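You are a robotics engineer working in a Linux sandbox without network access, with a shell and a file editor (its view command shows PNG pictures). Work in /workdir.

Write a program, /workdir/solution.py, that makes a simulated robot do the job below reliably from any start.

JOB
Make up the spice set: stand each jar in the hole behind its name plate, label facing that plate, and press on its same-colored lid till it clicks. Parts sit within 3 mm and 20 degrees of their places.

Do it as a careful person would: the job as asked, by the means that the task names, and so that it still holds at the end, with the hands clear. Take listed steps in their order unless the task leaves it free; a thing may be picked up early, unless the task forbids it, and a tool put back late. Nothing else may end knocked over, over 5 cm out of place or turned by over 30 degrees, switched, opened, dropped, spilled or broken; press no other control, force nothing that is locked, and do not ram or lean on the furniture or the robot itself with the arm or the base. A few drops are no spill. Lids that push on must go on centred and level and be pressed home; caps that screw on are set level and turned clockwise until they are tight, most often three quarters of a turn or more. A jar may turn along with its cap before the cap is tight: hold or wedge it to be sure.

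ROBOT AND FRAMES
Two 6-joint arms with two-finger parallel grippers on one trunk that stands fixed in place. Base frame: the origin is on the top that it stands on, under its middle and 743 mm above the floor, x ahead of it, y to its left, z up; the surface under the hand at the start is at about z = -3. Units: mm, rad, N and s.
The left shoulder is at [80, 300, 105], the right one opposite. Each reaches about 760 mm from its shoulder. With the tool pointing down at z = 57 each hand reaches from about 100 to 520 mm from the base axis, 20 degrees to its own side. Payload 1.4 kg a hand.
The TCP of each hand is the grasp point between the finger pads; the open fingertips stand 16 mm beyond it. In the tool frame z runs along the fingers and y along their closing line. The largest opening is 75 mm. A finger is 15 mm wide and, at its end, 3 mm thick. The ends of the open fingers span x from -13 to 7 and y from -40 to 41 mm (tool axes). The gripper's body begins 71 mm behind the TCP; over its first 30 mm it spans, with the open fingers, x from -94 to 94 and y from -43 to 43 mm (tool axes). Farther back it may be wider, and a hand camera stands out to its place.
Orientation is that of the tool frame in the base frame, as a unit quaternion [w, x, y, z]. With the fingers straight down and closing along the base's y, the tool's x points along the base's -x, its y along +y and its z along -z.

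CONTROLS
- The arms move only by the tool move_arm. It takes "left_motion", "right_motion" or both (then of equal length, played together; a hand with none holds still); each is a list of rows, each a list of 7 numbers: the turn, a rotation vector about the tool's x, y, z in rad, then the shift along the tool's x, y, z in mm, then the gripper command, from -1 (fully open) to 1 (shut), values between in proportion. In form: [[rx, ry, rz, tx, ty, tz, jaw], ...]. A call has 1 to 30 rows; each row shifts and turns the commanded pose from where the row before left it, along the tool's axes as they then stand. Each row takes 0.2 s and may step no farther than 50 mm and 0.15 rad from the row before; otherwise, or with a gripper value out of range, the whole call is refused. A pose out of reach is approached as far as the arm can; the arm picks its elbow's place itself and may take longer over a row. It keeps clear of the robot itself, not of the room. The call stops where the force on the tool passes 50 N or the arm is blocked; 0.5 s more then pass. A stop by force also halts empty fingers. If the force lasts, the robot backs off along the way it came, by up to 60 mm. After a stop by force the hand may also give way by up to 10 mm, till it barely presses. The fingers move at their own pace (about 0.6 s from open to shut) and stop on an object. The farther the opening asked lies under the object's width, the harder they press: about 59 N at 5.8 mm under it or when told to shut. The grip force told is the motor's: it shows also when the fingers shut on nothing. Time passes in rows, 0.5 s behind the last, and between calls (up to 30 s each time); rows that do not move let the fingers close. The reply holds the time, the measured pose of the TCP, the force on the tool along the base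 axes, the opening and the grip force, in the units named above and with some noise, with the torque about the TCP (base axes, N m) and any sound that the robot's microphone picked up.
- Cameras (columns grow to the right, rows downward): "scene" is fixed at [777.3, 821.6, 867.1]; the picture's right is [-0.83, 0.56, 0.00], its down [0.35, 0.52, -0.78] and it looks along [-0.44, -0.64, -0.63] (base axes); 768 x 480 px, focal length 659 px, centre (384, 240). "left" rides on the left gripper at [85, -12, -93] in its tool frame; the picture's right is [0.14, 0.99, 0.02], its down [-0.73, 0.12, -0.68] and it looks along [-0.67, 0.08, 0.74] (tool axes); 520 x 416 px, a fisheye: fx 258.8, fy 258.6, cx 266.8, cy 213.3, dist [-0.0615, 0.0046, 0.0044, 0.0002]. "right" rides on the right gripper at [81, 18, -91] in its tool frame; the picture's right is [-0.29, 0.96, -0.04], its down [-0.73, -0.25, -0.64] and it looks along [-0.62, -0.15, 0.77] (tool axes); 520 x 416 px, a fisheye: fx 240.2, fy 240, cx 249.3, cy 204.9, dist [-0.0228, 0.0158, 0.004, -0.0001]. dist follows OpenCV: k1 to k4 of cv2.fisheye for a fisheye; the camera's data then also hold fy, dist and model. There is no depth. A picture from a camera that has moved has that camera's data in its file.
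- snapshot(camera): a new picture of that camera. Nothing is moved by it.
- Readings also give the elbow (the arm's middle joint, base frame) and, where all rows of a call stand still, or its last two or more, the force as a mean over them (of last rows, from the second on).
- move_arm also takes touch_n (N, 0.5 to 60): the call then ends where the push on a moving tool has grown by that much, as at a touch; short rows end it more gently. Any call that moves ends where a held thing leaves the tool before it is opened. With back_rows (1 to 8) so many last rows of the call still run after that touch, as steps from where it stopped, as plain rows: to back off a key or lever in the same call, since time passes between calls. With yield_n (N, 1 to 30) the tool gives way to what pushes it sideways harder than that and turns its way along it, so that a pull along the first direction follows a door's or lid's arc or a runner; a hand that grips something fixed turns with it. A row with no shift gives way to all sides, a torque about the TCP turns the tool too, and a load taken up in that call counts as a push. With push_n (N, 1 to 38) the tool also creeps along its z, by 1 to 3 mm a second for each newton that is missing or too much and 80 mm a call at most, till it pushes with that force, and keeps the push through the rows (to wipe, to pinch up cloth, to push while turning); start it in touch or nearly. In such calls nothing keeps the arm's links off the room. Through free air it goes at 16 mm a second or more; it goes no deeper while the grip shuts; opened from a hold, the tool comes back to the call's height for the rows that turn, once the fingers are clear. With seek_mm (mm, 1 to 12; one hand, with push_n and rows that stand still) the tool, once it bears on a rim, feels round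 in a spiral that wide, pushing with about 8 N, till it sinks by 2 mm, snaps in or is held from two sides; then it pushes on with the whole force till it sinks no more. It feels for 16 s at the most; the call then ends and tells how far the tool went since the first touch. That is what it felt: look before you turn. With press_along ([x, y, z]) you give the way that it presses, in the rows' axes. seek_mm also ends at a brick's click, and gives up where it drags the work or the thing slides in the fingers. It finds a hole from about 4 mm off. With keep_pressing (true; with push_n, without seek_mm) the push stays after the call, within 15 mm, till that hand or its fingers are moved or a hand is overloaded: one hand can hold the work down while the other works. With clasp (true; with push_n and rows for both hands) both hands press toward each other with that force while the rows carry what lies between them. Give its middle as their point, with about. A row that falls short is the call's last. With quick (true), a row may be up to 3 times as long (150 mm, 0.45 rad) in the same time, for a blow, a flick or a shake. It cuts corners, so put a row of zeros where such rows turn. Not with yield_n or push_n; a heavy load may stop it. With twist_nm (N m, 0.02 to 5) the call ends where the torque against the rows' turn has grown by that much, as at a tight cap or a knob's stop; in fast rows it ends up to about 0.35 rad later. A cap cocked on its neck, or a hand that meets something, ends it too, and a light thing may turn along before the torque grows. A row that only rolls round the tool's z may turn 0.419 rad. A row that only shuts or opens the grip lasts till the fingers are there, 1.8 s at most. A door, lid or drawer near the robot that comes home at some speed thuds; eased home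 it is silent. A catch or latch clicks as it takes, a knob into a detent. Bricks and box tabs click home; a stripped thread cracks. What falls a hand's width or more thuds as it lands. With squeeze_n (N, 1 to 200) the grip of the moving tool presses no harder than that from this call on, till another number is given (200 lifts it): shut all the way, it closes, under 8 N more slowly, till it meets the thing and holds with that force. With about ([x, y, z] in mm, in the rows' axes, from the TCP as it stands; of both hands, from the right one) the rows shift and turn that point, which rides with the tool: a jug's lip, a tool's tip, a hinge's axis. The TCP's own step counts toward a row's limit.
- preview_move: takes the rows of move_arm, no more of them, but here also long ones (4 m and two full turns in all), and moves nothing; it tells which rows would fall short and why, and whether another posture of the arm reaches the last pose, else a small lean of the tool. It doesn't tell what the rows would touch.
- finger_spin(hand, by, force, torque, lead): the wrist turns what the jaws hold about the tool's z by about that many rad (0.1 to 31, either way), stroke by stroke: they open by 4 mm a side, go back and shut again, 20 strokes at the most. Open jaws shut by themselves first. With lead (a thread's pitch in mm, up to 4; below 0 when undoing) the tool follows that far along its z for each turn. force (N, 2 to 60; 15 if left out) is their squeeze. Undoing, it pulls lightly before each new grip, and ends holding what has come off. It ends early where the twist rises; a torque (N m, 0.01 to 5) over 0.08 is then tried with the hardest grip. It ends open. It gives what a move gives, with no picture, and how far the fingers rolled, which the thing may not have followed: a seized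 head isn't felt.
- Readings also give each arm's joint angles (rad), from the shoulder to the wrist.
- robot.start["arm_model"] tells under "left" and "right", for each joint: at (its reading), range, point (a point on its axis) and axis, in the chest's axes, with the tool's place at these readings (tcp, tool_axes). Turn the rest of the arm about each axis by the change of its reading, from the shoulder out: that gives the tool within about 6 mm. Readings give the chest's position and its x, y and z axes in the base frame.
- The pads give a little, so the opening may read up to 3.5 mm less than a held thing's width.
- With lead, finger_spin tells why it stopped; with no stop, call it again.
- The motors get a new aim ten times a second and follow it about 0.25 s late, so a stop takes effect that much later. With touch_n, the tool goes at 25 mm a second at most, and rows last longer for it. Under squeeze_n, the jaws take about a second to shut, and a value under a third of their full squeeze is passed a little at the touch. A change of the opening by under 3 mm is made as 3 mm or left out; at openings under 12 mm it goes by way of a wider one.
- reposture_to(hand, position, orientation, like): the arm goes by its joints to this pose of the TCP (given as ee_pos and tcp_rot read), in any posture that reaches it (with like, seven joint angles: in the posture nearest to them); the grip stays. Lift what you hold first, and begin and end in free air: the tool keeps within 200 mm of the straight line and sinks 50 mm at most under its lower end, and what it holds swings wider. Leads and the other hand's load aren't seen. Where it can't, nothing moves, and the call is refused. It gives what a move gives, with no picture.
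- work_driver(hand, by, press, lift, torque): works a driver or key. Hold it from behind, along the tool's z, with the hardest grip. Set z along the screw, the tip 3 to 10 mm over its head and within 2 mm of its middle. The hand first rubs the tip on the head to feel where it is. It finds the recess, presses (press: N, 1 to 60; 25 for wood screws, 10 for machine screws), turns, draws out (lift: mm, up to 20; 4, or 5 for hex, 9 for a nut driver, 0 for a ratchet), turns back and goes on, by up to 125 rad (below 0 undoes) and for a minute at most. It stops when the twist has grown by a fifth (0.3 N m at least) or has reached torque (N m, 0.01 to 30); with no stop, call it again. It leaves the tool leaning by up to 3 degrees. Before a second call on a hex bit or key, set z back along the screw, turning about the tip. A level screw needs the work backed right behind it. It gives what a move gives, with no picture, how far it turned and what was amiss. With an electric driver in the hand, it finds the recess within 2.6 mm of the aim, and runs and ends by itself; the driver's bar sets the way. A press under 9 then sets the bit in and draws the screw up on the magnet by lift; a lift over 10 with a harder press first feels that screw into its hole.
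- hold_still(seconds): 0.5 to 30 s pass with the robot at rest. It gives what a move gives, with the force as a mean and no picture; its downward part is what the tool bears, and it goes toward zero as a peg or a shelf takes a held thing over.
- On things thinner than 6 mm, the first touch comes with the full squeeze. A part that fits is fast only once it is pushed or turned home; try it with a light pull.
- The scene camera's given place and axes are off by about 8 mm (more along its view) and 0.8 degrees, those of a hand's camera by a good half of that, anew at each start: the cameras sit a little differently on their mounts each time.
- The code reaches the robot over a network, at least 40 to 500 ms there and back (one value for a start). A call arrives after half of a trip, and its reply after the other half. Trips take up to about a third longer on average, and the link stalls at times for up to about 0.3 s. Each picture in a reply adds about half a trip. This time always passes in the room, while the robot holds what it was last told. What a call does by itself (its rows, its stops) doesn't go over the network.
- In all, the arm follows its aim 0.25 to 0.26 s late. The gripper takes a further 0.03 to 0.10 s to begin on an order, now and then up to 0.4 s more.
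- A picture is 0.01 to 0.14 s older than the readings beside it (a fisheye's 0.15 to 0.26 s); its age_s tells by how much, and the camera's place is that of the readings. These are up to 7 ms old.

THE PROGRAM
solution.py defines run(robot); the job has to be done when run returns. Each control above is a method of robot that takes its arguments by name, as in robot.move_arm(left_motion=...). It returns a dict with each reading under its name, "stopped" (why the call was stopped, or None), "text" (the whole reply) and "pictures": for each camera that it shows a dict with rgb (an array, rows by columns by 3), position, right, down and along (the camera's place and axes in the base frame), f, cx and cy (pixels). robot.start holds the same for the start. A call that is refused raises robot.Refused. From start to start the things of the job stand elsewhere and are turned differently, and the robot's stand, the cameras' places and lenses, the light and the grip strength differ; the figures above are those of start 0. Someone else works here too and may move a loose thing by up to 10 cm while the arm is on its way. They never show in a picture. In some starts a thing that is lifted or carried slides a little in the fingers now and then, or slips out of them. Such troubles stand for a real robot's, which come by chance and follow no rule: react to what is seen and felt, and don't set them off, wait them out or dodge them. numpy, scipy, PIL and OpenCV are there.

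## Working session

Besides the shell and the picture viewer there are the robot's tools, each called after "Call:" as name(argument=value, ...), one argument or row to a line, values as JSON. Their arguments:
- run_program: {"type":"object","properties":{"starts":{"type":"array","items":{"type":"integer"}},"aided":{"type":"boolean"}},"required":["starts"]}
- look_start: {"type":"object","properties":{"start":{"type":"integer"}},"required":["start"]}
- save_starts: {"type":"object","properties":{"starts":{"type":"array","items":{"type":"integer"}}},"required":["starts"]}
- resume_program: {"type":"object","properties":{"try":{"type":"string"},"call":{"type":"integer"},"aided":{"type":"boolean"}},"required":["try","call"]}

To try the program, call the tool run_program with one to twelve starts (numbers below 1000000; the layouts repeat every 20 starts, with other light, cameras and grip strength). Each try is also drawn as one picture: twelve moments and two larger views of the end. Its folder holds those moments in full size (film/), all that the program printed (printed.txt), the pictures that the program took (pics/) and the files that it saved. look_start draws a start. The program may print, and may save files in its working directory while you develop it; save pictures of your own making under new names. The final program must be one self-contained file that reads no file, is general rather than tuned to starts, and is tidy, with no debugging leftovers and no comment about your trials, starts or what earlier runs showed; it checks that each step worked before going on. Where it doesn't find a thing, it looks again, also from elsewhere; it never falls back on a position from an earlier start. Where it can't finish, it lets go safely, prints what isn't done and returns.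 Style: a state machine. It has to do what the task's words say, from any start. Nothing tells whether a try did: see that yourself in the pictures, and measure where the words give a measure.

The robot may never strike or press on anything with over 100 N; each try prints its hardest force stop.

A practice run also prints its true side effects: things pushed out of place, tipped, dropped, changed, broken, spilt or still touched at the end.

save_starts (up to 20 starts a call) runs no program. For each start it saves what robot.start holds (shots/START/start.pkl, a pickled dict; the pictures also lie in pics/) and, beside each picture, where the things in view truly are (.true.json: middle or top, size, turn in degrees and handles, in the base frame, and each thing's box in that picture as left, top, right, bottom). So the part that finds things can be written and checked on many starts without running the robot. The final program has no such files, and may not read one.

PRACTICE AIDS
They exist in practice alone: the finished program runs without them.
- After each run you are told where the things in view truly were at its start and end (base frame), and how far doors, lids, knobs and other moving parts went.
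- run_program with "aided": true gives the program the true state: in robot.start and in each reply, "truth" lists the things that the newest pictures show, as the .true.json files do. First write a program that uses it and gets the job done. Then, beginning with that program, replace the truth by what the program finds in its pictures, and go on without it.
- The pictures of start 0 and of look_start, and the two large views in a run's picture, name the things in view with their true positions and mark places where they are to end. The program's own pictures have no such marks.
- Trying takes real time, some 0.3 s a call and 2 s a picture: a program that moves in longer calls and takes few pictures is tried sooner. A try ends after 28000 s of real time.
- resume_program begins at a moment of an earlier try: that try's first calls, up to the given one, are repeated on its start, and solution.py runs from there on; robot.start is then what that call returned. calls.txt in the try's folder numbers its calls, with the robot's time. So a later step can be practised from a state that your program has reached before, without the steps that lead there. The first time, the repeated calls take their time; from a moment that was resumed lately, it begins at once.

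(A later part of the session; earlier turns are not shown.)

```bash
    """Tool poses in a part's frame that pinch it across its axis, by tilt and yaw."""
    tilts, yaws = np.meshgrid(TILTS, YAWS, indexing="ij")
    heights = shape.grip_height * scale + 6 * np.cos(tilts) + 7 * abs(np.sin(tilts))
    return pose(heights[..., None] * UP, tool_axes(yaws, tilts)) @ pose(-PINCH)


def station(arm, x, y, z, azimuth, tilt):
    """A tool pose on the arm's own side; the angles are in degrees."""
    return pose(np.stack([x, y * arm.side, z], -1), tool_axes(azimuth * arm.side * DEG, tilt * DEG))


def carry_costs(taking, leaving):
    """The costs of one carry by arm, tilt, change of yaw and yaw of the grasp."""
    return taking[:, :, None] + leaving[:, :, TURNED] + MOVE_COST


@dataclass
class Move:
    """One carry: an arm takes a thing with a grasp and sets it down at a place."""
    thing: Thing
    arm: Arm
    grasp: np.ndarray
    place: np.ndarray
    final: bool
    cost: float


class Planner:
    def __init__(self, world):
        self.world = world
        self.arms = list(world.arms.values())
        self.shunned = []

    def other(self, arm):
        return self.arms[arm is self.arms[0]]

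    def opening_for(self, thing):
        return min(thing.shape.grip_width * self.world.scale + FINGER_ROOM, FULL_OPENING)

    def parking(self, arm):
        return station(arm, 260, 320, 160, 5, 12)

    def pose_costs(self, arm, tools, opening, ignored=None, rise=HOVER):
        """How awkward these tool poses are; infinite where out of reach or touching something."""
        world = self.world
        room = np.minimum(*(joint_room(arm.side, arm.reading_for(shifted(tools, up * UP))) for up in (0, rise)))
        costs, within = np.full(room.shape, np.inf), room > 0.06
        centres, radii = arm.balls(tools[within], opening)
        centres, radii = centres[:, :-UPPER_ARM_BALLS], radii[:-UPPER_ARM_BALLS]
        gaps = np.minimum(world.distance(centres, ignored), centres[..., 2])
        for x, y, radius, height in COLUMNS:
            gaps = np.minimum(gaps, rod_distance(centres - [x, y, 0], radius, 0, height))
        other = self.other(arm)
        idle_centres, idle_radii = other.balls(self.parking(other), FULL_OPENING)
        for centre, radius in zip(idle_centres[idle_radii > 15], idle_radii[idle_radii > 15]):
            gaps = np.minimum(gaps, length(centres - centre) - radius - 20)
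        gap = (gaps - radii).min(-1)
        stranger_gap = (world.terrain.distance(centres) - radii).min(-1)
        costs[within] = (np.where(gap > 2.5, 5 * ramp(gap, 15, 2.5) ** 2, np.inf)
                         + 3 * ramp(room[within], 0.25, 0.06) ** 2 + 14 * ramp(stranger_gap, 35, -15) ** 2)
        return costs

    def grasp_costs(self, thing, place):
        """The costs of holding a thing at a place, by arm, tilt and yaw of the grasp."""
        tools = place @ grasps(thing.shape, self.world.scale)
        slant = ((TILTS[:, None] - 8 * DEG) / (26 * DEG)) ** 2
        return np.array([self.pose_costs(arm, tools, self.opening_for(thing), thing) + slant for arm in self.arms])

    def free_spots(self, thing, near, count=10):
        """Bare places on the table, well apart, where a thing can be set down for a new grip."""
        spots = grid(np.arange(170, 500, 15), np.arange(-330, 331, 15), [0]).reshape(-1, 3)
        gaps = np.minimum(self.world.distance(spots + 8 * UP, thing), self.world.terrain.distance(spots))
        merits = np.where(gaps > RADIUS + 18, np.minimum(gaps, 70) - 0.1 * length(spots - near * [1, 1, 0]), -np.inf)
        chosen = []
        while len(chosen) < count and np.isfinite(merits.max()):
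            chosen.append(spots[merits.argmax()])
            merits[length(spots - chosen[-1]) < 75] = -np.inf
        return [pose(spot) for spot in chosen]

    def best_move(self, thing, places, ends, final=None):
        """The first carry of the cheapest way to an end; ends holds a cost for each place and yaw."""
        taking = self.grasp_costs(thing, self.world.place_of(thing))
        tables = [self.grasp_costs(thing, place) for place in places]
        hops = np.array([[carry_costs(first, second).min((0, 1, 3)) for second in tables] for first in tables])
        hops[[place is final for place in places]] = np.inf
        for _ in range(2):
            ends = np.minimum(ends, (hops[:, :, None] + np.array(ends)[None][:, :, TURNED]).min((1, 3)))
        totals = np.array([carry_costs(taking, table) + end[:, None] for table, end in zip(tables, ends)])
        spot, arm, tilt, turned, yaw = np.unravel_index(totals.argmin(), totals.shape)
        return Move(thing, self.arms[arm], grasps(thing.shape, self.world.scale)[tilt, yaw],
                    places[spot] @ TURNS[turned], places[spot] is final, totals.min())

    def move_to(self, thing, goal):
        """A carry that brings a thing to its goal, or else nearer to it by way of the table."""
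        end = np.where((YAWS == 0) | (thing.shape is Lid), 0, np.inf)
        direct = self.best_move(thing, [goal], [end], goal)
        if direct.cost < 2 * MOVE_COST:
            return direct
        spots = self.free_spots(thing, (origin(goal) + origin(self.world.place_of(thing))) / 2)
        return self.best_move(thing, [goal, *spots], [end] + [end + np.inf] * len(spots), goal)

    def move_into_sight(self, jar, facing):
        """A carry after which this side of a jar faces the nearer arm."""
        spots = self.free_spots(jar, origin(self.world.place_of(jar)), 6)
        toward = [azimuth_of(arm_root(1 if spot[1, 3] > 0 else -1) - origin(spot)) for spot in spots]
        return self.best_move(jar, spots, [8 * wrapped(YAWS + facing - azimuth) ** 2 for azimuth in toward])

    def easiest_place(self, arm, places):
        """Of these places for what the arm holds, the best with its present grip, if any will do."""
        costs = self.pose_costs(arm, places @ inverse(arm.held.grip), self.opening_for(arm.held), arm.held)
        return places[costs.argmin()] if np.isfinite(costs.min(initial=np.inf)) else None

    def viewpoint(self, points, normals, subject):
        """An arm and a tool pose, unlike earlier ones, from which its camera sees these points well."""
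        values = grid(np.arange(200, 520, 60), np.arange(-80, 400, 70), self.safe_height() + np.array([20, 80]),
                      np.arange(-180, 180, 20), [0, 15, 30]).reshape(-1, 5)
        options = []
        for arm in self.arms:
            tools = station(arm, *values.T)
            tools = tools[joint_room(arm.side, tools) > 0.1]
            sights = origin(tools @ arm.mount)[:, None] - points
            merits = (arm.open_picture.shows(apply(inverse(tools @ arm.mount), points))
                      * np.sqrt(np.maximum(dot(unit(sights), normals) - 0.2, 0) * 250 / length(sights)))
            for shunned in self.shunned:
                change = difference(shunned, tools)
                merits *= ramp(length(change[:, :3]) + 150 * length(change[:, 3:]), 0, 120)[:, None]
            best = np.argsort(-merits.mean(1))[:150]
            paths = points[:, None] + unit(sights[best])[:, :, None] * np.arange(10, 130, 12)[:, None]
            merits = (merits[best] * (self.world.distance(paths, subject).min(-1) > 0)).mean(1)
            merits /= 1 + 0.15 * self.pose_costs(arm, tools[best], FULL_OPENING, rise=0) ** 2
            options.append((merits.max(), arm, tools[best[merits.argmax()]]))
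        merit, arm, tool = max(options, key=lambda option: option[0])
        self.shunned.append(tool)
        return (arm, tool) if merit > 0.05 else None

    def safe_height(self):
        """The height above which a hand and its load pass over the whole set."""
        world = self.world
        tops = [world.place_of(thing)[2, 3] + thing.shape.height * world.scale for thing in world.things if thing.stay]
        return max([JAR_HEIGHT * world.scale, *tops]) + 16

    def raised(self, arm, tool):
        """This pose at a safe height, leaning outward as far as the arm needs to get there."""
        for _ in range(2):
            centres, radii = arm.balls(tool, arm.opening)
            lowest = (centres[:, 2] - radii)[:-UPPER_ARM_BALLS].min()
            if arm.held:
                lowest = min(lowest, apply(tool @ arm.held.grip, arm.held.shape.skin * self.world.scale)[:, 2].min())
            tool = shifted(tool, max(self.safe_height() - lowest, 0) * UP)
            across = level(azimuth_of(origin(tool) - arm_root(arm.side)) - np.pi / 2)
            leaning = pose(origin(tool), about(across, np.arange(0, 40) * DEG) @ tool[:3, :3])
            joints = joints_for(arm.side, arm.reading_for(leaning))
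            room = np.minimum(joints - JOINT_LOW, JOINT_HIGH - joints)[:, :5].min(1)
            tool = leaning[np.minimum(room, 0.07).argmax()]
        return tool

    def route(self, arm, goal):
        """Tool poses that lead up, across and down to the goal, rolling where there is room."""
        start, end = (np.clip(joints_for(arm.side, arm.reading_for(self.raised(arm, tool))),
                              JOINT_LOW + 0.03, JOINT_HIGH - 0.03) for tool in (arm.tool, goal))
        hub = joints_for(arm.side, station(arm, 310, 170, 150, -25, 10))[:5]
        options = []
        for corners in ([start, end], [start, np.r_[hub, start[5]], np.r_[hub, end[5]], end]):
            joints = np.concatenate([np.linspace(first, second, 2 + int(abs((second - first) * ROUTE_PACE).max()))
                                     for first, second in zip(corners, corners[1:])])
            tools = np.array([self.raised(arm, tool) for tool in arm.tool_at(forward(arm.side, joints)[0])])
            centres, radii = arm.balls(tools, arm.opening)
            gap = (self.world.terrain.distance(centres) - radii)[:, :-UPPER_ARM_BALLS].min()
            options.append((min(gap, 25) - 3 * len(corners), tools))
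        return [*max(options, key=lambda option: option[0])[1], goal]


EOF
cat > src/09_controls.py <<'EOF'
# --------------------------------------------------------------------------------------------
# Working the arms and cameras
# --------------------------------------------------------------------------------------------

MOST_ROWS = 30
ROW_SHIFT, ROW_TURN, GENTLE_SHIFT = 32.0, 0.14, 5.0


class Interrupted(Exception):
    """A move did not run its course."""


class Controls:
    def __init__(self, robot, world):
        self.robot, self.world = robot, world
        self.clicked = False

    def look(self, camera):
        return self.world.observe(camera, self.robot.snapshot(camera=camera)["pictures"][camera])

    def command(self, arm, aims, pace=ROW_SHIFT, pressing=False):
        """Leads the commanded pose through these poses, which are given as the arm reads them."""
        poses = [arm.command]
        for aim in aims:
            change = difference(poses[-1], aim)
            count = int(np.ceil(max(length(change[:3]) / pace, length(change[3:]) / ROW_TURN)))
            poses += list(poses[-1] @ step(np.linspace(0, change, count + 1)))[1:]
        poses = np.array(poses + [poses[-1]] * 2)
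        for first in range(0, len(poses) - 1, MOST_ROWS):
            part = poses[first:first + MOST_ROWS + 1]
            rows = [[*row[3:], *row[:3], arm.jaw] for row in difference(part[:-1], part[1:]).tolist()]
            reply = self.robot.move_arm(**{f"{arm.name}_motion": rows})
            for each in self.world.arms.values():
                each.read(reply)
            self.clicked |= bool(re.search(r"heard:.*(snap|click)", reply["text"]))
            lag = difference(arm.reading, part[-1])
            if reply["stopped"] or not pressing and (length(lag[:3]) > 25 or length(lag[3:]) > 0.1):
                arm.command = arm.reading
                raise Interrupted(reply["stopped"] or "the arm fell short")
            arm.command = part[-1]

    def follow(self, arm, tools, pace=ROW_SHIFT):
        """Moves the tool through these world poses, in free air."""
        arm.command = arm.command @ step(0.5 * difference(arm.command, arm.reading))
        self.command(arm, arm.reading_for(np.array(tools)), pace)

    def advance(self, arm, tool, pace=GENTLE_SHIFT, gain=1.0):
        """Moves the command by what separates the tool from this world pose."""
        self.command(arm, [arm.command @ step(gain * difference(arm.reading, arm.reading_for(tool)))], pace)

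    def align(self, arm, tool, point=PINCH):
        """Works off the joints' friction till this point of the tool is where it should be."""
        for _ in range(5):
            miss = (apply(arm.tool, point) - apply(tool, point))[0]
            if length(miss[:2]) < 0.9 and abs(miss[2]) < 1.5 and length(difference(arm.tool, tool)[3:]) < 1.2 * DEG:
                return
            self.advance(arm, tool, 2 * GENTLE_SHIFT, 0.85)

    def set_opening(self, arm, opening):
        jaw = float(1 - 2 * opening / FULL_OPENING)
        if abs(jaw - arm.jaw) > 0.02:
            arm.jaw = jaw
            self.command(arm, [])

    def stir(self, arm, radius):
        """Leads the command once round a level circle."""
        circle = [shifted(arm.command, radius * out) for out in level(np.arange(9) * np.pi / 4)]
        self.command(arm, [*circle, arm.command], 2.5)

    def press(self, arm, forces):
        """Presses straight down, harder and harder till a click is heard, then takes the push off."""
        rest, joints = arm.command, joints_for(arm.side, arm.command)
        heights = forward(arm.side, joints + np.vstack([np.zeros(6), 1e-4 * np.eye(6)]))[0][:, 2, 3]
        give = (heights[0] - heights[1:]) / 1e-4 / JOINT_STIFFNESS
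        aims = [rest]
        for force in forces:
            if self.clicked:
                break
            aims.append(forward(arm.side, np.clip(joints + force * give, JOINT_LOW, JOINT_HIGH))[0])
            self.command(arm, aims[-1:], GENTLE_SHIFT, pressing=True)
        self.command(arm, aims[::-1], 3 * GENTLE_SHIFT, pressing=True)


EOF
cat > src/10_job.py <<'EOF'
# --------------------------------------------------------------------------------------------
# The job, as a state machine
# --------------------------------------------------------------------------------------------

# Tool poses for the first look round: x, y toward the arm's own side, z, azimuth and tilt.
SURVEY = ((290, 300, 155, 25, 8), (290, 270, 205, -20, 18), (270, 270, 145, -80, 6),
          (350, 130, 135, -135, 0), (370, 90, 180, -35, 16), (330, 110, 135, 55, 0))
PRESS_FORCES = (6, 12, 18, 24, 30, 36, 42)
MOST_CARRIES, MOST_SEARCHES, MOST_READINGS, MOST_TRIES, MOST_MISHAPS = 9, 8, 3, 4, 25


class State(Enum):
    SURVEY = auto()
    CHOOSE = auto()
    SEARCH = auto()
    READ = auto()
    APPROACH = auto()
    GRIP = auto()
    CARRY = auto()
    ALIGN = auto()
    LOWER = auto()
    PRESS = auto()
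    RELEASE = auto()
    RECOVER = auto()
    INSPECT = auto()
    FINISH = auto()
    DONE = auto()


class Job:
    """Each state is a method of the same name that returns the next state."""

    def __init__(self, robot):
        self.robot = robot
        self.world = World(robot.start)
        self.planner = Planner(self.world)
        self.controls = Controls(robot, self.world)
        self.arm = self.subject = self.move = None
        self.carries, self.searches, self.readings = Counter(), Counter(), Counter()
        self.tries = self.mishaps = 0
        self.inspected = False
        self.stops = [(arm, values) for arm in self.planner.arms for values in SURVEY]
        self.survey_views = []

    def run(self):
        state = State.SURVEY
        while state is not State.DONE:
            try:
                state = getattr(self, state.name.lower())()
            except (Interrupted, self.robot.Refused) as trouble:
                print(f"{state.name.lower()}: {trouble}")
                self.mishaps += 1
                state = State.RECOVER if self.mishaps < MOST_MISHAPS + 5 else State.DONE
        print("\n".join(self.shortcomings()) or "The spice set is made up.")

    # What is to be, and what is

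    def jar_of(self, lid):
        return self.world.jars[COLOURS.index(lid.paint)]

    def goal_of(self, thing):
        world = self.world
        if thing.shape is Lid:
            return world.place_of(self.jar_of(thing)) @ pose(LID_SEAT * world.scale * UP)
        return world.place_of(world.rack) @ pose(HOLES[thing.hole] * world.scale, about(UP, -np.pi / 2 - thing.facing))

    def is_read(self, jar):
        return jar.hole is not None and jar.facing is not None

    def is_seated(self, jar):
        if not (jar.stay and self.world.rack.stay and self.is_read(jar)):
            return False
        miss = difference(self.goal_of(jar), self.world.place_of(jar))
        return length(miss[:3]) < 3.5 and length(miss[3:5]) < 5 * DEG and abs(miss[5]) < 13 * DEG

    def shortcomings(self):
        for jar in self.world.jars:
            if not self.is_seated(jar):
                yield f"Not done: the {jar} does not stand in its hole with its label toward the plate."
        for lid in self.world.lids:
            yield f"Not done: the {lid} has not clicked onto its jar."

    def read_labels(self):
        """Gives each jar the hole whose plate bears its name, once no other match comes close."""
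        jars = self.world.jars
        readings = [read_label(jar.prints[0], self.world.rack.prints) for jar in jars]
        fits = np.array([reading.fits if jar.hole is None else 2 * np.eye(len(HOLES))[jar.hole]
                         for jar, reading in zip(jars, readings)])
        best = linear_sum_assignment(fits, maximize=True)
        for row, hole in zip(*best):
            barred = fits.copy()
            barred[row, hole] = -10
            if fits[best].sum() - barred[linear_sum_assignment(barred, maximize=True)].sum() > 0.16:
                jars[row].hole = hole
            if readings[row].certainty > (0.65 if jars[row].facing is None else 0.8):
                jars[row].facing = readings[row].facing

    # Shared moves

    def use(self, arm):
        """Makes this the working arm, after parking the one that worked before."""
        if self.arm and self.arm is not arm:
            self.travel(self.planner.parking(self.arm))
        self.arm = arm

    def travel(self, tool):
        self.controls.follow(self.arm, self.planner.route(self.arm, tool))

    def look_at(self, points, normals, subject):
        viewpoint = self.planner.viewpoint(points, normals, subject)
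        if viewpoint:
            self.use(viewpoint[0])
            self.travel(viewpoint[1])
            self.controls.set_opening(self.arm, FULL_OPENING)
            self.controls.look(self.arm.name)

    def look_at_label(self, jar, facing):
        place, normals = self.world.place_of(jar), level(facing + np.linspace(-0.7, 0.7, 5))
        points = (RADIUS * normals + (BAND_LOW + BAND_HIGH) / 2 * UP) * self.world.scale
        self.look_at(apply(place, points), turn(place, normals), jar)

    def sees(self, thing):
        """Whether the working hand's camera shows the thing, at the first or a second look."""
        return any(self.controls.look(self.arm.name) is thing.seen_in for _ in range(2))

    def destination(self):
        """Where the held thing is to be set down, going by the latest estimates."""
        move = self.move
        if not move.final:
            return move.place
        goal = self.goal_of(move.thing)
        return pose(origin(goal), upright(move.place if move.thing.shape is Lid else goal)[:3, :3])

    def tool_over_destination(self, height):
        return shifted(self.destination(), height * UP) @ inverse(self.arm.held.grip)

    def depth_of_seat(self):
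        if not self.move.final:
            return 0.0
        return (PLUG_HEIGHT if self.move.thing.shape is Lid else RACK_HEIGHT - HOLE_FLOOR) * self.world.scale

    def divert_to_table(self):
        """Sends the held thing to a bare spot, from where it can be taken anew."""
        thing = self.arm.held
        spots = np.array(self.planner.free_spots(thing, origin(self.arm.tool), 5))
        place = self.planner.easiest_place(self.arm, (spots[:, None] @ TURNS).reshape(-1, 4, 4))
        self.move.place, self.move.final = place, False
        return State.CARRY

    # The states

    def survey(self):
        world, views = self.world, self.survey_views
        if not views:
            pictures = self.robot.start["pictures"]
            for name, arm in world.arms.items():
                arm.calibrate_camera(world.prepare(name, pictures[name]).picture)
            views += [world.observe(name, pictures[name]) for name in ("scene", *SIDES)]
        while self.stops:
            arm, values = self.stops.pop(0)
            self.use(arm)
            self.travel(self.planner.raised(arm, station(arm, *values)))
            views.append(self.controls.look(arm.name))
            arm.calibrate_camera(views[-1].picture)
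            if values is SURVEY[-1]:
                views.append(self.controls.look("scene"))
        for view in views:
            view.linearise(world.estimator.values)
            world.terrain.carve(view)
        world.terrain.finish(world.distance)
        return State.CHOOSE

    def choose(self):
        world = self.world
        for thing in world.things:
            if not thing.stay and self.searches[thing] < MOST_SEARCHES:
                self.subject = thing
                return State.SEARCH
        if not world.rack.stay or self.mishaps >= MOST_MISHAPS:
            return State.FINISH
        self.read_labels()
        jars, lids = ([thing for thing in things if thing.stay and self.carries[thing] < MOST_CARRIES]
                      for things in (world.jars, world.lids))
        unread = [jar for jar in jars if not self.is_read(jar)]
        if unread:
            self.subject = min(unread, key=lambda jar: (self.carries[jar], self.readings[jar], jar.facing is not None))
            return State.READ
        if self.plan([jar for jar in jars if not self.is_seated(jar)], SIDES["left"]):
            return State.APPROACH
        if self.plan([lid for lid in lids if self.is_seated(self.jar_of(lid))], SIDES["right"]):
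            return State.APPROACH
        return State.FINISH if self.inspected else State.INSPECT

    def plan(self, things, side):
        """Picks the next carry; far goals come first, while nothing stands in the way to them."""
        moves = []
        for thing in sorted(things, key=lambda thing: -length(origin(self.goal_of(thing)) - arm_root(side))):
            moves.append(self.planner.move_to(thing, self.goal_of(thing)))
            if moves[-1].cost < 4 * MOVE_COST:
                break
        self.move = min(moves, key=lambda move: move.cost, default=None)
        return bool(self.move and np.isfinite(self.move.cost))

    def search(self):
        thing, terrain = self.subject, self.world.terrain
        self.searches[thing] += 1
        if thing.last_place is not None and self.searches[thing] < 4:
            points = origin(thing.last_place) * [1, 1, 0] + grid(*[np.arange(-100, 101, 50)] * 2, [40]).reshape(-1, 3)
        else:
            points = grid(np.arange(100, 620, 50), np.arange(-480, 481, 50), [40]).reshape(-1, 3)
            points = points[length(points - points[self.searches[thing] * 83 % len(points)]) < 250]
        self.look_at(points, UP, thing)
        if not thing.stay:
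            self.controls.look("scene")
        return State.CHOOSE

    def read(self):
        """Looks at a label from where it shows best; if that fails, turns the jar toward an arm."""
        jar, rack = self.subject, self.world.rack
        self.readings[jar] += 1
        blurred = [np.median(plate.sharpness) < 0.55 for plate in rack.prints]
        if any(blurred) and self.readings[rack] < MOST_READINGS:
            self.readings[rack] += 1
            self.look_at(apply(self.world.place_of(rack), PLATES[blurred] * self.world.scale), UP, rack)
        facing = read_label(jar.prints[0], rack.prints).facing
        if self.readings[jar] % MOST_READINGS:
            self.look_at_label(jar, facing)
            return State.CHOOSE
        self.move = self.planner.move_into_sight(jar, facing)
        if np.isfinite(self.move.cost):
            return State.APPROACH
        self.carries[jar] += 3
        return State.CHOOSE

    def approach(self):
        thing, world = self.move.thing, self.world
        self.carries[thing] += 1
        self.use(self.move.arm)
        expected = world.place_of(thing)
        clearing = (thing.shape.height - thing.shape.grip_height) * world.scale + 12
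        self.travel(shifted(expected @ self.move.grasp, clearing * UP))
        self.controls.set_opening(self.arm, self.planner.opening_for(thing))
        if not self.sees(thing):
            world.lose(thing)
        if not thing.stay or length(origin(world.place_of(thing)) - origin(expected)) > 10:
            return State.CHOOSE
        self.controls.align(self.arm, shifted(world.place_of(thing) @ self.move.grasp, (clearing - 6) * UP))
        return State.GRIP

    def grip(self):
        thing, arm, world = self.move.thing, self.arm, self.world
        tool = world.place_of(thing) @ self.move.grasp
        self.controls.advance(arm, tool, 2 * GENTLE_SHIFT)
        self.controls.align(arm, tool)
        self.controls.set_opening(arm, 0)
        if not -4.5 < arm.opening - thing.shape.grip_width * world.scale < 2.5:
            raise Interrupted(f"the fingers did not close on the {thing}")
        world.take(thing, arm)
        self.tries, self.inspected = 0, False
        self.controls.advance(arm, shifted(arm.tool, 30 * UP), 2 * GENTLE_SHIFT)
        return State.CARRY

    def carry(self):
        self.travel(self.tool_over_destination(self.depth_of_seat() + 18))
        return State.ALIGN

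    def align(self):
        arm, thing = self.arm, self.arm.held
        self.tries += 1
        for _ in range(3):
            self.sees(thing)
            tool = self.tool_over_destination(self.depth_of_seat() + 6)
            miss = origin(self.destination()) - origin(self.world.place_of(thing))
            slant = lean_of(self.world.place_of(thing))
            self.controls.align(arm, tool, origin(thing.grip))
            if length(miss[:2]) < 8 and slant < 5 * DEG:
                break
        return State.LOWER

    def lower(self):
        arm, depth = self.arm, self.depth_of_seat()

        def height():
            return self.world.place_of(arm.held)[2, 3] - self.destination()[2, 3]

        self.controls.clicked = False
        for aim in (depth - 9, -3) if depth > 10 else (-3,):
            self.controls.advance(arm, self.tool_over_destination(aim))
            if depth and height() > depth - 2.5:
                self.controls.stir(arm, 5)
            if depth and height() > depth - 2.5 and not self.controls.clicked:
                self.controls.follow(arm, [self.tool_over_destination(depth + 15)], GENTLE_SHIFT)
                return State.ALIGN if self.tries < MOST_TRIES else self.divert_to_table()
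        return State.PRESS if self.move.final and arm.held.shape is Lid else State.RELEASE

    def press(self):
        self.controls.press(self.arm, PRESS_FORCES)
        if self.controls.clicked:
            return State.RELEASE
        self.controls.follow(self.arm, [self.tool_over_destination(self.depth_of_seat() + 15)], GENTLE_SHIFT)
        return State.ALIGN if self.tries < MOST_TRIES else self.divert_to_table()

    def release(self):
        arm, thing, world = self.arm, self.arm.held, self.world
        place = upright(world.place_of(thing))
        if not self.move.final:
            world.settle(thing, place, resting(3))
        elif thing.shape is Lid:
            world.lose(thing)
            world.lids.remove(thing)
            self.jar_of(thing).shape = ClosedJar
        else:
            world.settle(thing, pose(origin(self.destination()), place[:3, :3]), IN_HOLE_SIGMA)
        self.controls.set_opening(arm, self.planner.opening_for(thing))
        self.controls.follow(arm, [shifted(arm.tool, HOVER * UP)], 2 * GENTLE_SHIFT)
        self.sees(self.jar_of(thing) if self.move.final else thing)
        return State.CHOOSE

    def recover(self):
        """After an interrupted move: finds out whether the load is still there, and backs off."""
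        arm, thing = self.arm, self.arm.held
        self.controls.command(arm, [])
        if thing and arm.opening < 0.5 * thing.shape.grip_width:
            print(f"The {thing} slipped out of the fingers.")
            self.world.lose(thing)
        if not arm.held:
            self.controls.set_opening(arm, min(arm.opening + FINGER_ROOM, FULL_OPENING))
        self.controls.follow(arm, [self.planner.raised(arm, arm.tool)], 2 * GENTLE_SHIFT)
        if self.stops:
            return State.SURVEY
        return self.divert_to_table() if arm.held else State.CHOOSE

    def inspect(self):
        world = self.world
        self.inspected = True
        self.look_at(apply(world.place_of(world.rack), (HOLES + JAR_HEIGHT * UP) * world.scale), UP, None)
        return State.CHOOSE

    def finish(self):
        self.use(None)
        return State.DONE


def run(robot):
    Job(robot).run()
EOF
python3 - <<'EOF'
exec(open('/workdir/dev/sub.py').read())
sub('01','from dataclasses','import re\nfrom collections import Counter\nfrom dataclasses')
cut('02','def arm_balls',None,'''UPPER_ARM_BALLS = 8


def arm_balls(side, tool):
    """Centres and radii of balls that fill the arm from the wrist to its foot."""
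    _, (shoulder, elbow, pitch, yaw), yaw_axis = forward(side, joints_for(side, tool))
    crank = elbow + 55 * unit(elbow - (shoulder + pitch) / 2)
    centres = [start + share * (end - start) for start, end in ((pitch, crank), (elbow, shoulder))
               for share in np.linspace(0, 1, 6)]
    return (np.stack([yaw + 42 * yaw_axis, *centres, shoulder - 60 * UP], -2),
            np.array([45, 42, 36, 36, 38, 42, 44, 50, 44, 40, 40, 42, 50, 48.0]))


''')
sub('08','MOVE_COST = 5.0\n','MOVE_COST = 5.0\nROUTE_PACE = np.array([14, 14, 10, 9, 9, 9])\n')
sub('07','self.gaps = np.zeros(self.free.shape)','self.gaps = np.full(self.free.shape, 100.0)')
EOF
cat > dev/hooks.py <<'EOF'


# ======== practice-only hooks ========
import pickle as _pickle, time as _time, traceback as _tb, builtins as _bi, os as _os
_SP=dict(green='basil',red='chili',yellow='curry',blue='sage',black='clove',pink='mace')
def _tn(t): return 'wooden spice rack' if t.shape is Rack else _SP[t.paint]+' jar' if t.shape.noun=='jar' else t.paint+' jar lid'
_G=dict(out=None,rec=None,views=[])
def _log(*a): _bi.print(*a,file=_G['out'],flush=True)
def print(*a): _log('PRINT',*a); _bi.print(*[str(x)[:110] for x in a])
def _f(v,n=1): return '['+' '.join('%.*f'%(n,x) for x in np.ravel(v))+']'
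class _Rec:
    def __init__(s,r): s.r=r; s.Refused=r.Refused; s.start=r.start; s.calls=[]; s.truth={}; s.now={}; s.t=0; s.note('start',{},r.start)
    def note(s,n,k,rep):
        c=dict(rep); c['pictures']={a:{**p,'rgb':cv2.imencode('.png',np.asarray(p['rgb']),[cv2.IMWRITE_PNG_COMPRESSION,1])[1]} for a,p in rep.get('pictures',{}).items()}; s.calls.append((n,k,c))
        s.t=rep.get('time',s.t)
        if rep.get('pictures'): s.now={t['name']:t for t in rep.get('truth') or []}; s.truth.update(s.now)
    def __getattr__(s,n):
        def call(**k):
            rep=getattr(s.r,n)(**k); s.note(n,k,rep)
            if n=='move_arm':
                h='left' if 'left_motion' in k else 'right'
                _log('    #%d'%(len(s.calls)-1),h[0],len(k[h+'_motion']),'rows t%.0f'%s.t,_f(rep[h+'_ee_pos']),'F',_f(rep[h+'_ft_force'],0),'w',rep[h+'_width'],rep['stopped'] or '',*[l for l in rep['text'].split('\n') if l.startswith('heard')])
            return rep
        return call
def _state(name):
    f=getattr(Job,name)
    def g(self):
        t=_time.process_time(); _log('STATE',name,'#%d t%.0f'%(len(_G['rec'].calls)-1,_G['rec'].t),self.subject if name in('search','read') else ''); r=f(self); m=self.move
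        if r is State.APPROACH: _log('  PLAN',m.thing,m.arm.name,'from',_f(origin(self.world.place_of(m.thing)),0),'tilt %.0f'%(180-lean_of(m.grasp)/DEG),'az %.0f'%(azimuth_of(-(self.world.place_of(m.thing)@m.grasp)[:3,0])/DEG),'to',_f(origin(m.place),0),'az %.0f'%(azimuth_of(-(m.place@m.grasp)[:3,0])/DEG),'final' if m.final else 'STAGE','cost %.1f'%m.cost,'cpu %.1f'%(_time.process_time()-t))
        if name in('align','lower','press') and self.arm.held: _log('  MISS',name,self.arm.held,_f(origin(self.world.place_of(self.arm.held))-origin(self.destination())),'lean %.1f'%(lean_of(self.world.place_of(self.arm.held))/DEG))
        return r
    setattr(Job,name,g)
for _s in State:
    if _s is not State.DONE: _state(_s.name.lower())
_observe=World.observe
def _obs(w,cam,data):
    R=_G['rec']; old={t:(t.stay,t.grip) for t in w.things}; v=_observe(w,cam,data); o=[]
    for t in w.things:
        tr=R.now.get(_tn(t)); e=None
        if tr and (t.stay or t.holder):
            e=apply(w.place_of(t),(JAR_HEIGHT if t.shape is ClosedJar else t.shape.height)/2*w.scale*UP)[0]+R.truth['wooden spice rack']['foot_top_z'][0]*UP-tr['centre']
        es='' if e is None else 'err'+_f(e)+' lean %.0f/%d'%(lean_of(w.place_of(t))/DEG,tr['tilt'])
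        if t.holder:
            d=difference(pose(PINCH),t.grip@inverse(old[t][1])@pose(PINCH)); o.append(f'HELD {t} '+('seen' if t.seen_in is v else 'UNSEEN')+' d'+_f(d[:3])+_f(d[3:]/DEG)+' '+es)
        elif t.stay is not old[t][0]: o.append(f'{"LOST" if not t.stay else "MOVED" if old[t][0] else "FOUND"} {t} '+(_f(origin(w.place_of(t)),0) if t.stay else '')+(es if len(R.calls)>1 else ''))
        elif t.stay and t.seen_in is not v and w.in_plain_view(v,t): o.append(f'MISSED {t} {es}')
        elif e is not None and length(e)>4 and len(R.calls)>30: o.append(f'OFF {t} {es}')
    _log('  LOOK #%d'%(len(R.calls)-1),cam,'n=%d'%len(v.sightings),'; '.join(o))
    if _G.get('after'): _G['after'](w,v,len(R.calls)-1)
    return v
World.observe=_obs
def run(robot):
    _G['out']=open(_G.get('name','out.txt'),'w'); R=_G['rec']=_Rec(robot); job=_G['job']=Job(R)
    try: job.run()
    except Exception: _log(_tb.format_exc()); raise
    finally:
        _log('END scale %.3f holes'%job.world.scale,[j.hole and int(j.hole) for j in job.world.jars],'cpu %.0f'%_time.process_time())
        if 'name' not in _G: _pickle.dump(R.calls,open('rec.pkl','wb'))
EOF
cat > build.sh <<'EOF'
#!/bin/sh
# ./build.sh -> final file; ./build.sh dev -> with practice hooks
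cd /workdir; cat src/*.py > solution.py
[ "$1" = dev ] && cat dev/hooks.py >> solution.py
[ -n "$2" ] && cat $2 >> solution.py
python3 -c "import runpy; runpy.run_path('solution.py')" && wc -l solution.py
EOF
chmod +x build.sh; ./build.sh dev
cat > dev/replay.py <<'EOF'
# replays a recorded run: replay(run, upto, after=callback(w,view,callno))
exec(open('/workdir/dev/lib.py').read())
exec(open('/workdir/dev/hooks.py').read())
class End(BaseException): pass
def load(run):
    C=pickle.load(open(f'/workdir/runs/{run}/rec.pkl','rb'))
    for n,k,r in C:
        for p in r['pictures'].values(): p['rgb']=cv2.imdecode(p['rgb'],1)
    return C
class Replay:
    class Refused(Exception): pass
    def __init__(s,C,upto): s.C,s.i,s.upto,s.start=C,0,upto,C[0][2]
    def __getattr__(s,n):
        def call(**k):
            s.i+=1
            if s.i>s.upto or s.i>=len(s.C): raise End
            if s.C[s.i][0]!=n: _bi.print('diverged at',s.i); raise End
            return s.C[s.i][2]
        return call
def replay(name,upto=10**6,after=None):
    _G.update(name='/workdir/tmp/replay.txt',after=after)
    try: run(Replay(load(name),upto))
    except End: pass
    return _G['job']
if __name__=='__main__' and len(sys.argv)>2:
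    want=list(map(int,sys.argv[2:]));ims=[]
    replay(sys.argv[1],max(want),lambda w,v,i: ims.append(overlay(w,v,2 if len(want)<5 else 1)) if i in want else 0)
    montage(ims,2 if len(want)<5 else 3)
EOF
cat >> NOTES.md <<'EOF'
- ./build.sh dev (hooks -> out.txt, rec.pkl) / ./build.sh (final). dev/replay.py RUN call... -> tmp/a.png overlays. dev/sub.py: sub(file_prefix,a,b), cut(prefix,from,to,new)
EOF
```

```text
1875 solution.py
```

Call:
run_program(
  starts=[0],
  aided=true,
)

```text
start 0: the program ran to its end; ended at 683 s after 334 calls; force stops 0; side effects: none; picture: runs/011_start0/film.png
truly, at the start (base frame, mm): wooden spice rack middle [362.0, -37.0, 12.0], turned 75.0 degrees; basil jar middle [535.0, 55.0, 26.0], turned -65.0 degrees; chili jar middle [410.0, 218.0, 26.0], turned 179.0 degrees; curry jar middle [510.0, 204.0, 26.0], turned 160.0 degrees; sage jar middle [188.0, 37.0, 26.0], turned -150.0 degrees; clove jar middle [437.0, 155.0, 26.0], turned 35.0 degrees; mace jar middle [217.0, 180.0, 26.0], turned -109.0 degrees; green jar lid middle [308.0, -275.0, 11.0], turned 55.0 degrees; red jar lid middle [387.0, -364.0, 11.0], turned 113.0 degrees; yellow jar lid middle [401.0, -228.0, 11.0], turned 93.0 degrees; blue jar lid middle [207.0, -275.0, 11.0], turned 18.0 degrees; black jar lid middle [196.0, -197.0, 11.0], turned 68.0 degrees; pink jar lid middle [461.0, -308.0, 11.0], turned 90.0 degrees; white bulb middle [398.0, 428.0, 29.0], turned 27.0 degrees; yellow peg light middle [339.0, 452.0, 23.0], turned 27.0 degrees; yellow peg light middle [376.0, 471.0, 23.0], turned 27.0 degrees
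truly, at the end (base frame, mm): wooden spice rack middle [362.0, -37.0, 12.0], turned 75.0 degrees; basil jar middle [295.0, -91.0, 39.0], turned 72.0 degrees; chili jar middle [313.0, -23.0, 39.0], turned 75.0 degrees; curry jar middle [331.0, 44.0, 39.0], turned 75.0 degrees; sage jar middle [372.0, -113.0, 39.0], turned 77.0 degrees; clove jar middle [392.0, -45.0, 39.0], turned 74.0 degrees; mace jar middle [411.0, 24.0, 39.0], turned 75.0 degrees; green jar lid middle [295.0, -91.0, 75.0], turned -164.0 degrees; red jar lid middle [313.0, -23.0, 75.0], turned 68.0 degrees; yellow jar lid middle [331.0, 44.0, 75.0], turned 7.0 degrees; blue jar lid middle [372.0, -113.0, 75.0], turned -76.0 degrees; black jar lid middle [196.0, -197.0, 11.0], turned 68.0 degrees; pink jar lid middle [411.0, 24.0, 75.0], turned 4.0 degrees; yellow peg light middle [339.0, 452.0, 23.0], turned 27.0 degrees; white bulb middle [398.0, 428.0, 29.0], turned 27.0 degrees; red peg light middle [320.0, 490.0, 23.0], turned 27.0 degrees
Not done: the black jar does not stand in its hole with its label toward the plate.
Not done: the black lid ha
```

```bash
cd /workdir && wc -l src/*.py dev/*.py && ls runs | tail -5 && grep -nE "MISSED|LOST|MOVED|PLAN|MISS|HELD" runs/011_start0/out.txt | head -80
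```

```text
  120 src/01_geometry.py
  125 src/02_arm.py
  166 src/03_parts.py
  218 src/04_vision.py
  118 src/05_estimator.py
   89 src/06_print.py
  364 src/07_world.py
  189 src/08_planner.py
   83 src/09_controls.py
  345 src/10_job.py
   58 dev/hooks.py
   18 dev/lib.py
   28 dev/replay.py
    7 dev/sub.py
   25 dev/t_col.py
   15 dev/t_label.py
   25 dev/t_log.py
   10 dev/t_start.py
 2003 total
006_start8
007_start0
008_start0
009_start0
011_start0
12:  LOOK #8 left n=9 MISSED black jar err[-0.1 -1.0 -0.3] lean 0/0
38:  PLAN blue jar right from [188 36 0] tilt 10 az 80 to [372 -114 13] az -54 final cost 5.0 cpu 0.1
58:  LOOK #46 right n=5 HELD blue jar seen d[-0.6 0.1 -1.0][0.2 -0.7 -0.0] err[-0.4 -0.6 0.1] lean 1/0
63:  MISS align blue jar [-0.3 0.1 22.5] lean 0.2
67:  MISS lower blue jar [-0.0 0.8 0.9] lean 0.4
73:  PLAN black jar left from [437 154 0] tilt 17 az -60 to [391 -46 13] az -20 final cost 5.3 cpu 0.1
78:  LOOK #59 left n=8 MISSED black jar err[0.1 -1.2 -0.2] lean 0/0
79:  LOOK #60 left n=8 MISSED black jar err[0.1 -1.2 -0.2] lean 0/0
93:  LOOK #68 left n=6 MISSED black jar err[0.1 -1.4 -0.3] lean 0/0
101:  PLAN black jar left from [437 154 0] tilt 17 az -60 to [391 -46 13] az -20 final cost 5.3 cpu 0.1
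106:  LOOK #76 left n=8 MISSED black jar err[0.1 -1.0 -0.2] lean 0/0
107:  LOOK #77 left n=8 MISSED black jar err[0.2 -1.0 -0.2] lean 0/0
120:  PLAN black jar left from [437 154 -0] tilt 0 az -130 to [350 150 0] az 80 STAGE cost 5.4 cpu 0.2
124:  LOOK #86 left n=5 MISSED black jar err[-0.1 -0.9 -0.3] lean 0/0
125:  LOOK #87 left n=5 MISSED black jar err[-0.0 -0.9 -0.3] lean 0/0
130:  LOOK #90 left n=3 MISSED red jar err[0.5 -0.5 -0.3] lean 0/0
135:  LOOK #93 left n=6 FOUND black jar [437 154 -0]err[0.4 -1.1 -0.3] lean 0/0; MOVED black lid [83 -190 0]err[-112.8 7.4 -0.1] lean 0/0
142:  PLAN black jar left from [437 154 0] tilt 17 az -60 to [391 -45 13] az -21 final cost 5.3 cpu 0.1
147:  LOOK #100 left n=8 MISSED black jar err[-0.0 -0.6 -0.2] lean 0/0; MOVED black lid [196 -195 -0]err[0.2 2.1 -0.1] lean 0/0
148:  LOOK #101 left n=8 MISSED black jar err[-0.0 -0.6 -0.2] lean 0/0
161:  PLAN green jar left from [535 54 0] tilt 30 az -60 to [215 0 0] az -60 STAGE cost 11.4 cpu 0.5
178:  LOOK #121 left n=4 HELD green jar seen d[0.7 0.1 -0.9][0.1 -1.1 -0.0] err[-0.0 -0.5 -0.2] lean 1/1
181:  MISS align green jar [-0.0 0.1 5.7] lean 0.0
184:  MISS lower green jar [1.9 -4.0 0.1] lean 0.5
190:  PLAN green jar right from [223 2 -0] tilt 10 az 0 to [294 -92 13] az 141 final cost 5.0 cpu 0.1
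206:  LOOK #139 right n=6 HELD green jar seen d[-0.7 0.2 -0.5][0.8 -0.8 -0.1] err[-0.2 -1.6 0.5] lean 1/0; FOUND black jar [437 154 -0]err[0.0 -0.8 -0.3] lean 0/0
211:  MISS align green jar [0.1 0.3 21.8] lean 0.1
215:  MISS lower green jar [0.2 0.7 0.6] lean 0.3
221:  PLAN black jar left from [437 154 -0] tilt 17 az -60 to [391 -46 13] az -20 final cost 5.3 cpu 0.1
226:  LOOK #152 left n=8 MISSED black jar err[-0.0 -0.6 -0.4] lean 0/0
227:  LOOK #153 left n=8 MISSED black jar err[0.0 -0.6 -0.4] lean 0/0
229:  PLAN pink jar left from [216 180 -0] tilt 10 az 20 to [410 22 13] az -156 final cost 6.5 cpu 0.1
241:  LOOK #161 left n=7 HELD pink jar seen d[0.5 -0.2 -0.8][0.2 1.0 0.0] err[-0.2 -0.7 -0.4] lean 1/0; FOUND black jar [437 153 -0]err[-0.1 -1.6 -0.3] lean 0/0
245:  MISS align pink jar [-0.5 0.4 23.2] lean 0.2
249:  MISS lower pink jar [1.9 0.2 -0.0] lean 0.5
255:  PLAN black jar left from [437 154 0] tilt 17 az -90 to [391 -46 13] az -50 final cost 5.3 cpu 0.1
258:  LOOK #171 left n=5 MISSED red jar err[0.2 -0.9 -0.3] lean 0/0; MISSED black jar err[-0.2 -1.4 -0.3] lean 0/0
259:  LOOK #172 left n=5 MISSED red jar err[0.2 -0.9 -0.3] lean 0/0; MISSED black jar err[-0.2 -1.4 -0.3] lean 0/0
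261:  PLAN red jar left from [410 217 -0] tilt 10 az 30 to [312 -24 13] az -74 final cost 5.0 cpu 0.1
274:  LOOK #181 left n=8 HELD red jar seen d[0.8 -0.3 -0.4][-0.0 -0.8 0.0] err[-0.4 -1.1 0.0] lean 0/1
278:  MISS align red jar [0.6 -0.0 22.2] lean 0.1
282:  MISS lower red jar [0.7 -1.0 0.4] lean 0.2
294:  PLAN black jar left from [437 154 0] tilt 17 az -90 to [391 -46 13] az -50 final cost 5.3 cpu 0.1
307:  LOOK #202 left n=11 HELD black jar seen d[-0.5 -0.3 -0.5][-0.2 -1.5 0.0] err[-1.1 -1.0 0.3] lean 1/1
311:  MISS align black jar [-0.0 0.0 22.9] lean 0.1
315:  MISS lower black jar [0.6 -1.1 1.1] lean 0.2
319:  LOOK #210 left n=10 MISSED black jar err[-1.0 -0.7 -0.1] lean 0/0
320:  LOOK #211 left n=10 MISSED black jar err[-1.0 -0.7 -0.1] lean 0/0
322:  PLAN yellow jar left from [509 203 -0] tilt 17 az 0 to [331 44 13] az -84 final cost 5.2 cpu 0.1
334:  LOOK #219 left n=5 HELD yellow jar seen d[-0.0 -0.0 -0.1][-0.1 -0.8 0.0] err[-0.3 -0.8 0.0] lean 0/1
340:  MISS align yellow jar [-0.3 -0.3 22.2] lean 0.1
344:  MISS lower yellow jar [0.5 -0.8 0.1] lean 0.2
350:  PLAN pink lid right from [461 -309 -0] tilt 24 az 90 to [410 21 65] az 4 final cost 6.2 cpu 0.1
366:  LOOK #241 right n=6 LOST black jar ; HELD pink lid seen d[0.1 0.0 -1.0][0.4 -1.1 -0.2] err[-0.6 -0.8 0.2] lean 1/0
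369:  MISS align pink lid [0.4 0.1 11.1] lean 0.3
372:  MISS lower pink lid [1.4 1.1 0.4] lean 0.6
378:  MISS press pink lid [1.6 0.1 -1.0] lean 0.7
384:  PLAN yellow lid right from [400 -229 0] tilt 17 az 100 to [331 43 65] az 15 final cost 5.7 cpu 0.1
397:  LOOK #260 right n=5 HELD yellow lid seen d[0.5 -0.0 -0.4][0.2 -1.2 -0.1] err[-0.3 -1.5 -0.5] lean 1/0
400:  MISS align yellow lid [0.4 -0.2 13.0] lean 0.4
403:  MISS lower yellow lid [0.3 0.3 0.0] lean 0.2
408:  MISS press yellow lid [-0.5 0.6 -0.8] lean 0.1
414:  PLAN red lid right from [386 -365 0] tilt 10 az 90 to [312 -25 66] az 46 final cost 5.5 cpu 0.1
428:  LOOK #279 right n=4 HELD red lid seen d[0.0 0.1 -0.4][0.3 -0.1 -0.1] err[-0.9 -1.5 0.1] lean 0/1
430:  MISS align red lid [-0.2 -0.6 10.9] lean 0.3
433:  MISS lower red lid [0.9 0.8 0.2] lean 0.5
439:  MISS press red lid [1.1 0.2 -0.9] lean 0.7
445:  PLAN blue lid right from [207 -275 -0] tilt 10 az 110 to [372 -114 65] az 16 final cost 5.5 cpu 0.1
457:  LOOK #296 right n=6 HELD blue lid seen d[0.4 0.0 -0.5][0.1 -0.8 -0.0] err[0.1 -1.5 -0.7] lean 1/0
461:  MISS align blue lid [0.7 0.4 11.1] lean 0.1
464:  MISS lower blue lid [0.1 -1.2 -0.6] lean 0.1
470:  MISS press blue lid [-0.0 -0.0 -1.4] lean 0.3
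476:  PLAN green lid right from [307 -276 0] tilt 10 az -60 to [295 -92 65] az 81 final cost 5.5 cpu 0.1
492:  LOOK #319 right n=2 HELD green lid seen d[0.3 0.2 -0.4][-0.5 -0.1 0.1] err[-0.6 -1.6 0.1] lean 0/1
497:  MISS align green lid [-0.6 0.3 11.1] lean 0.1
500:  MISS lower green lid [0.1 -0.0 1.9] lean 0.2
505:  MISS press green lid [0.1 -0.8 -0.3] lean 0.0
```

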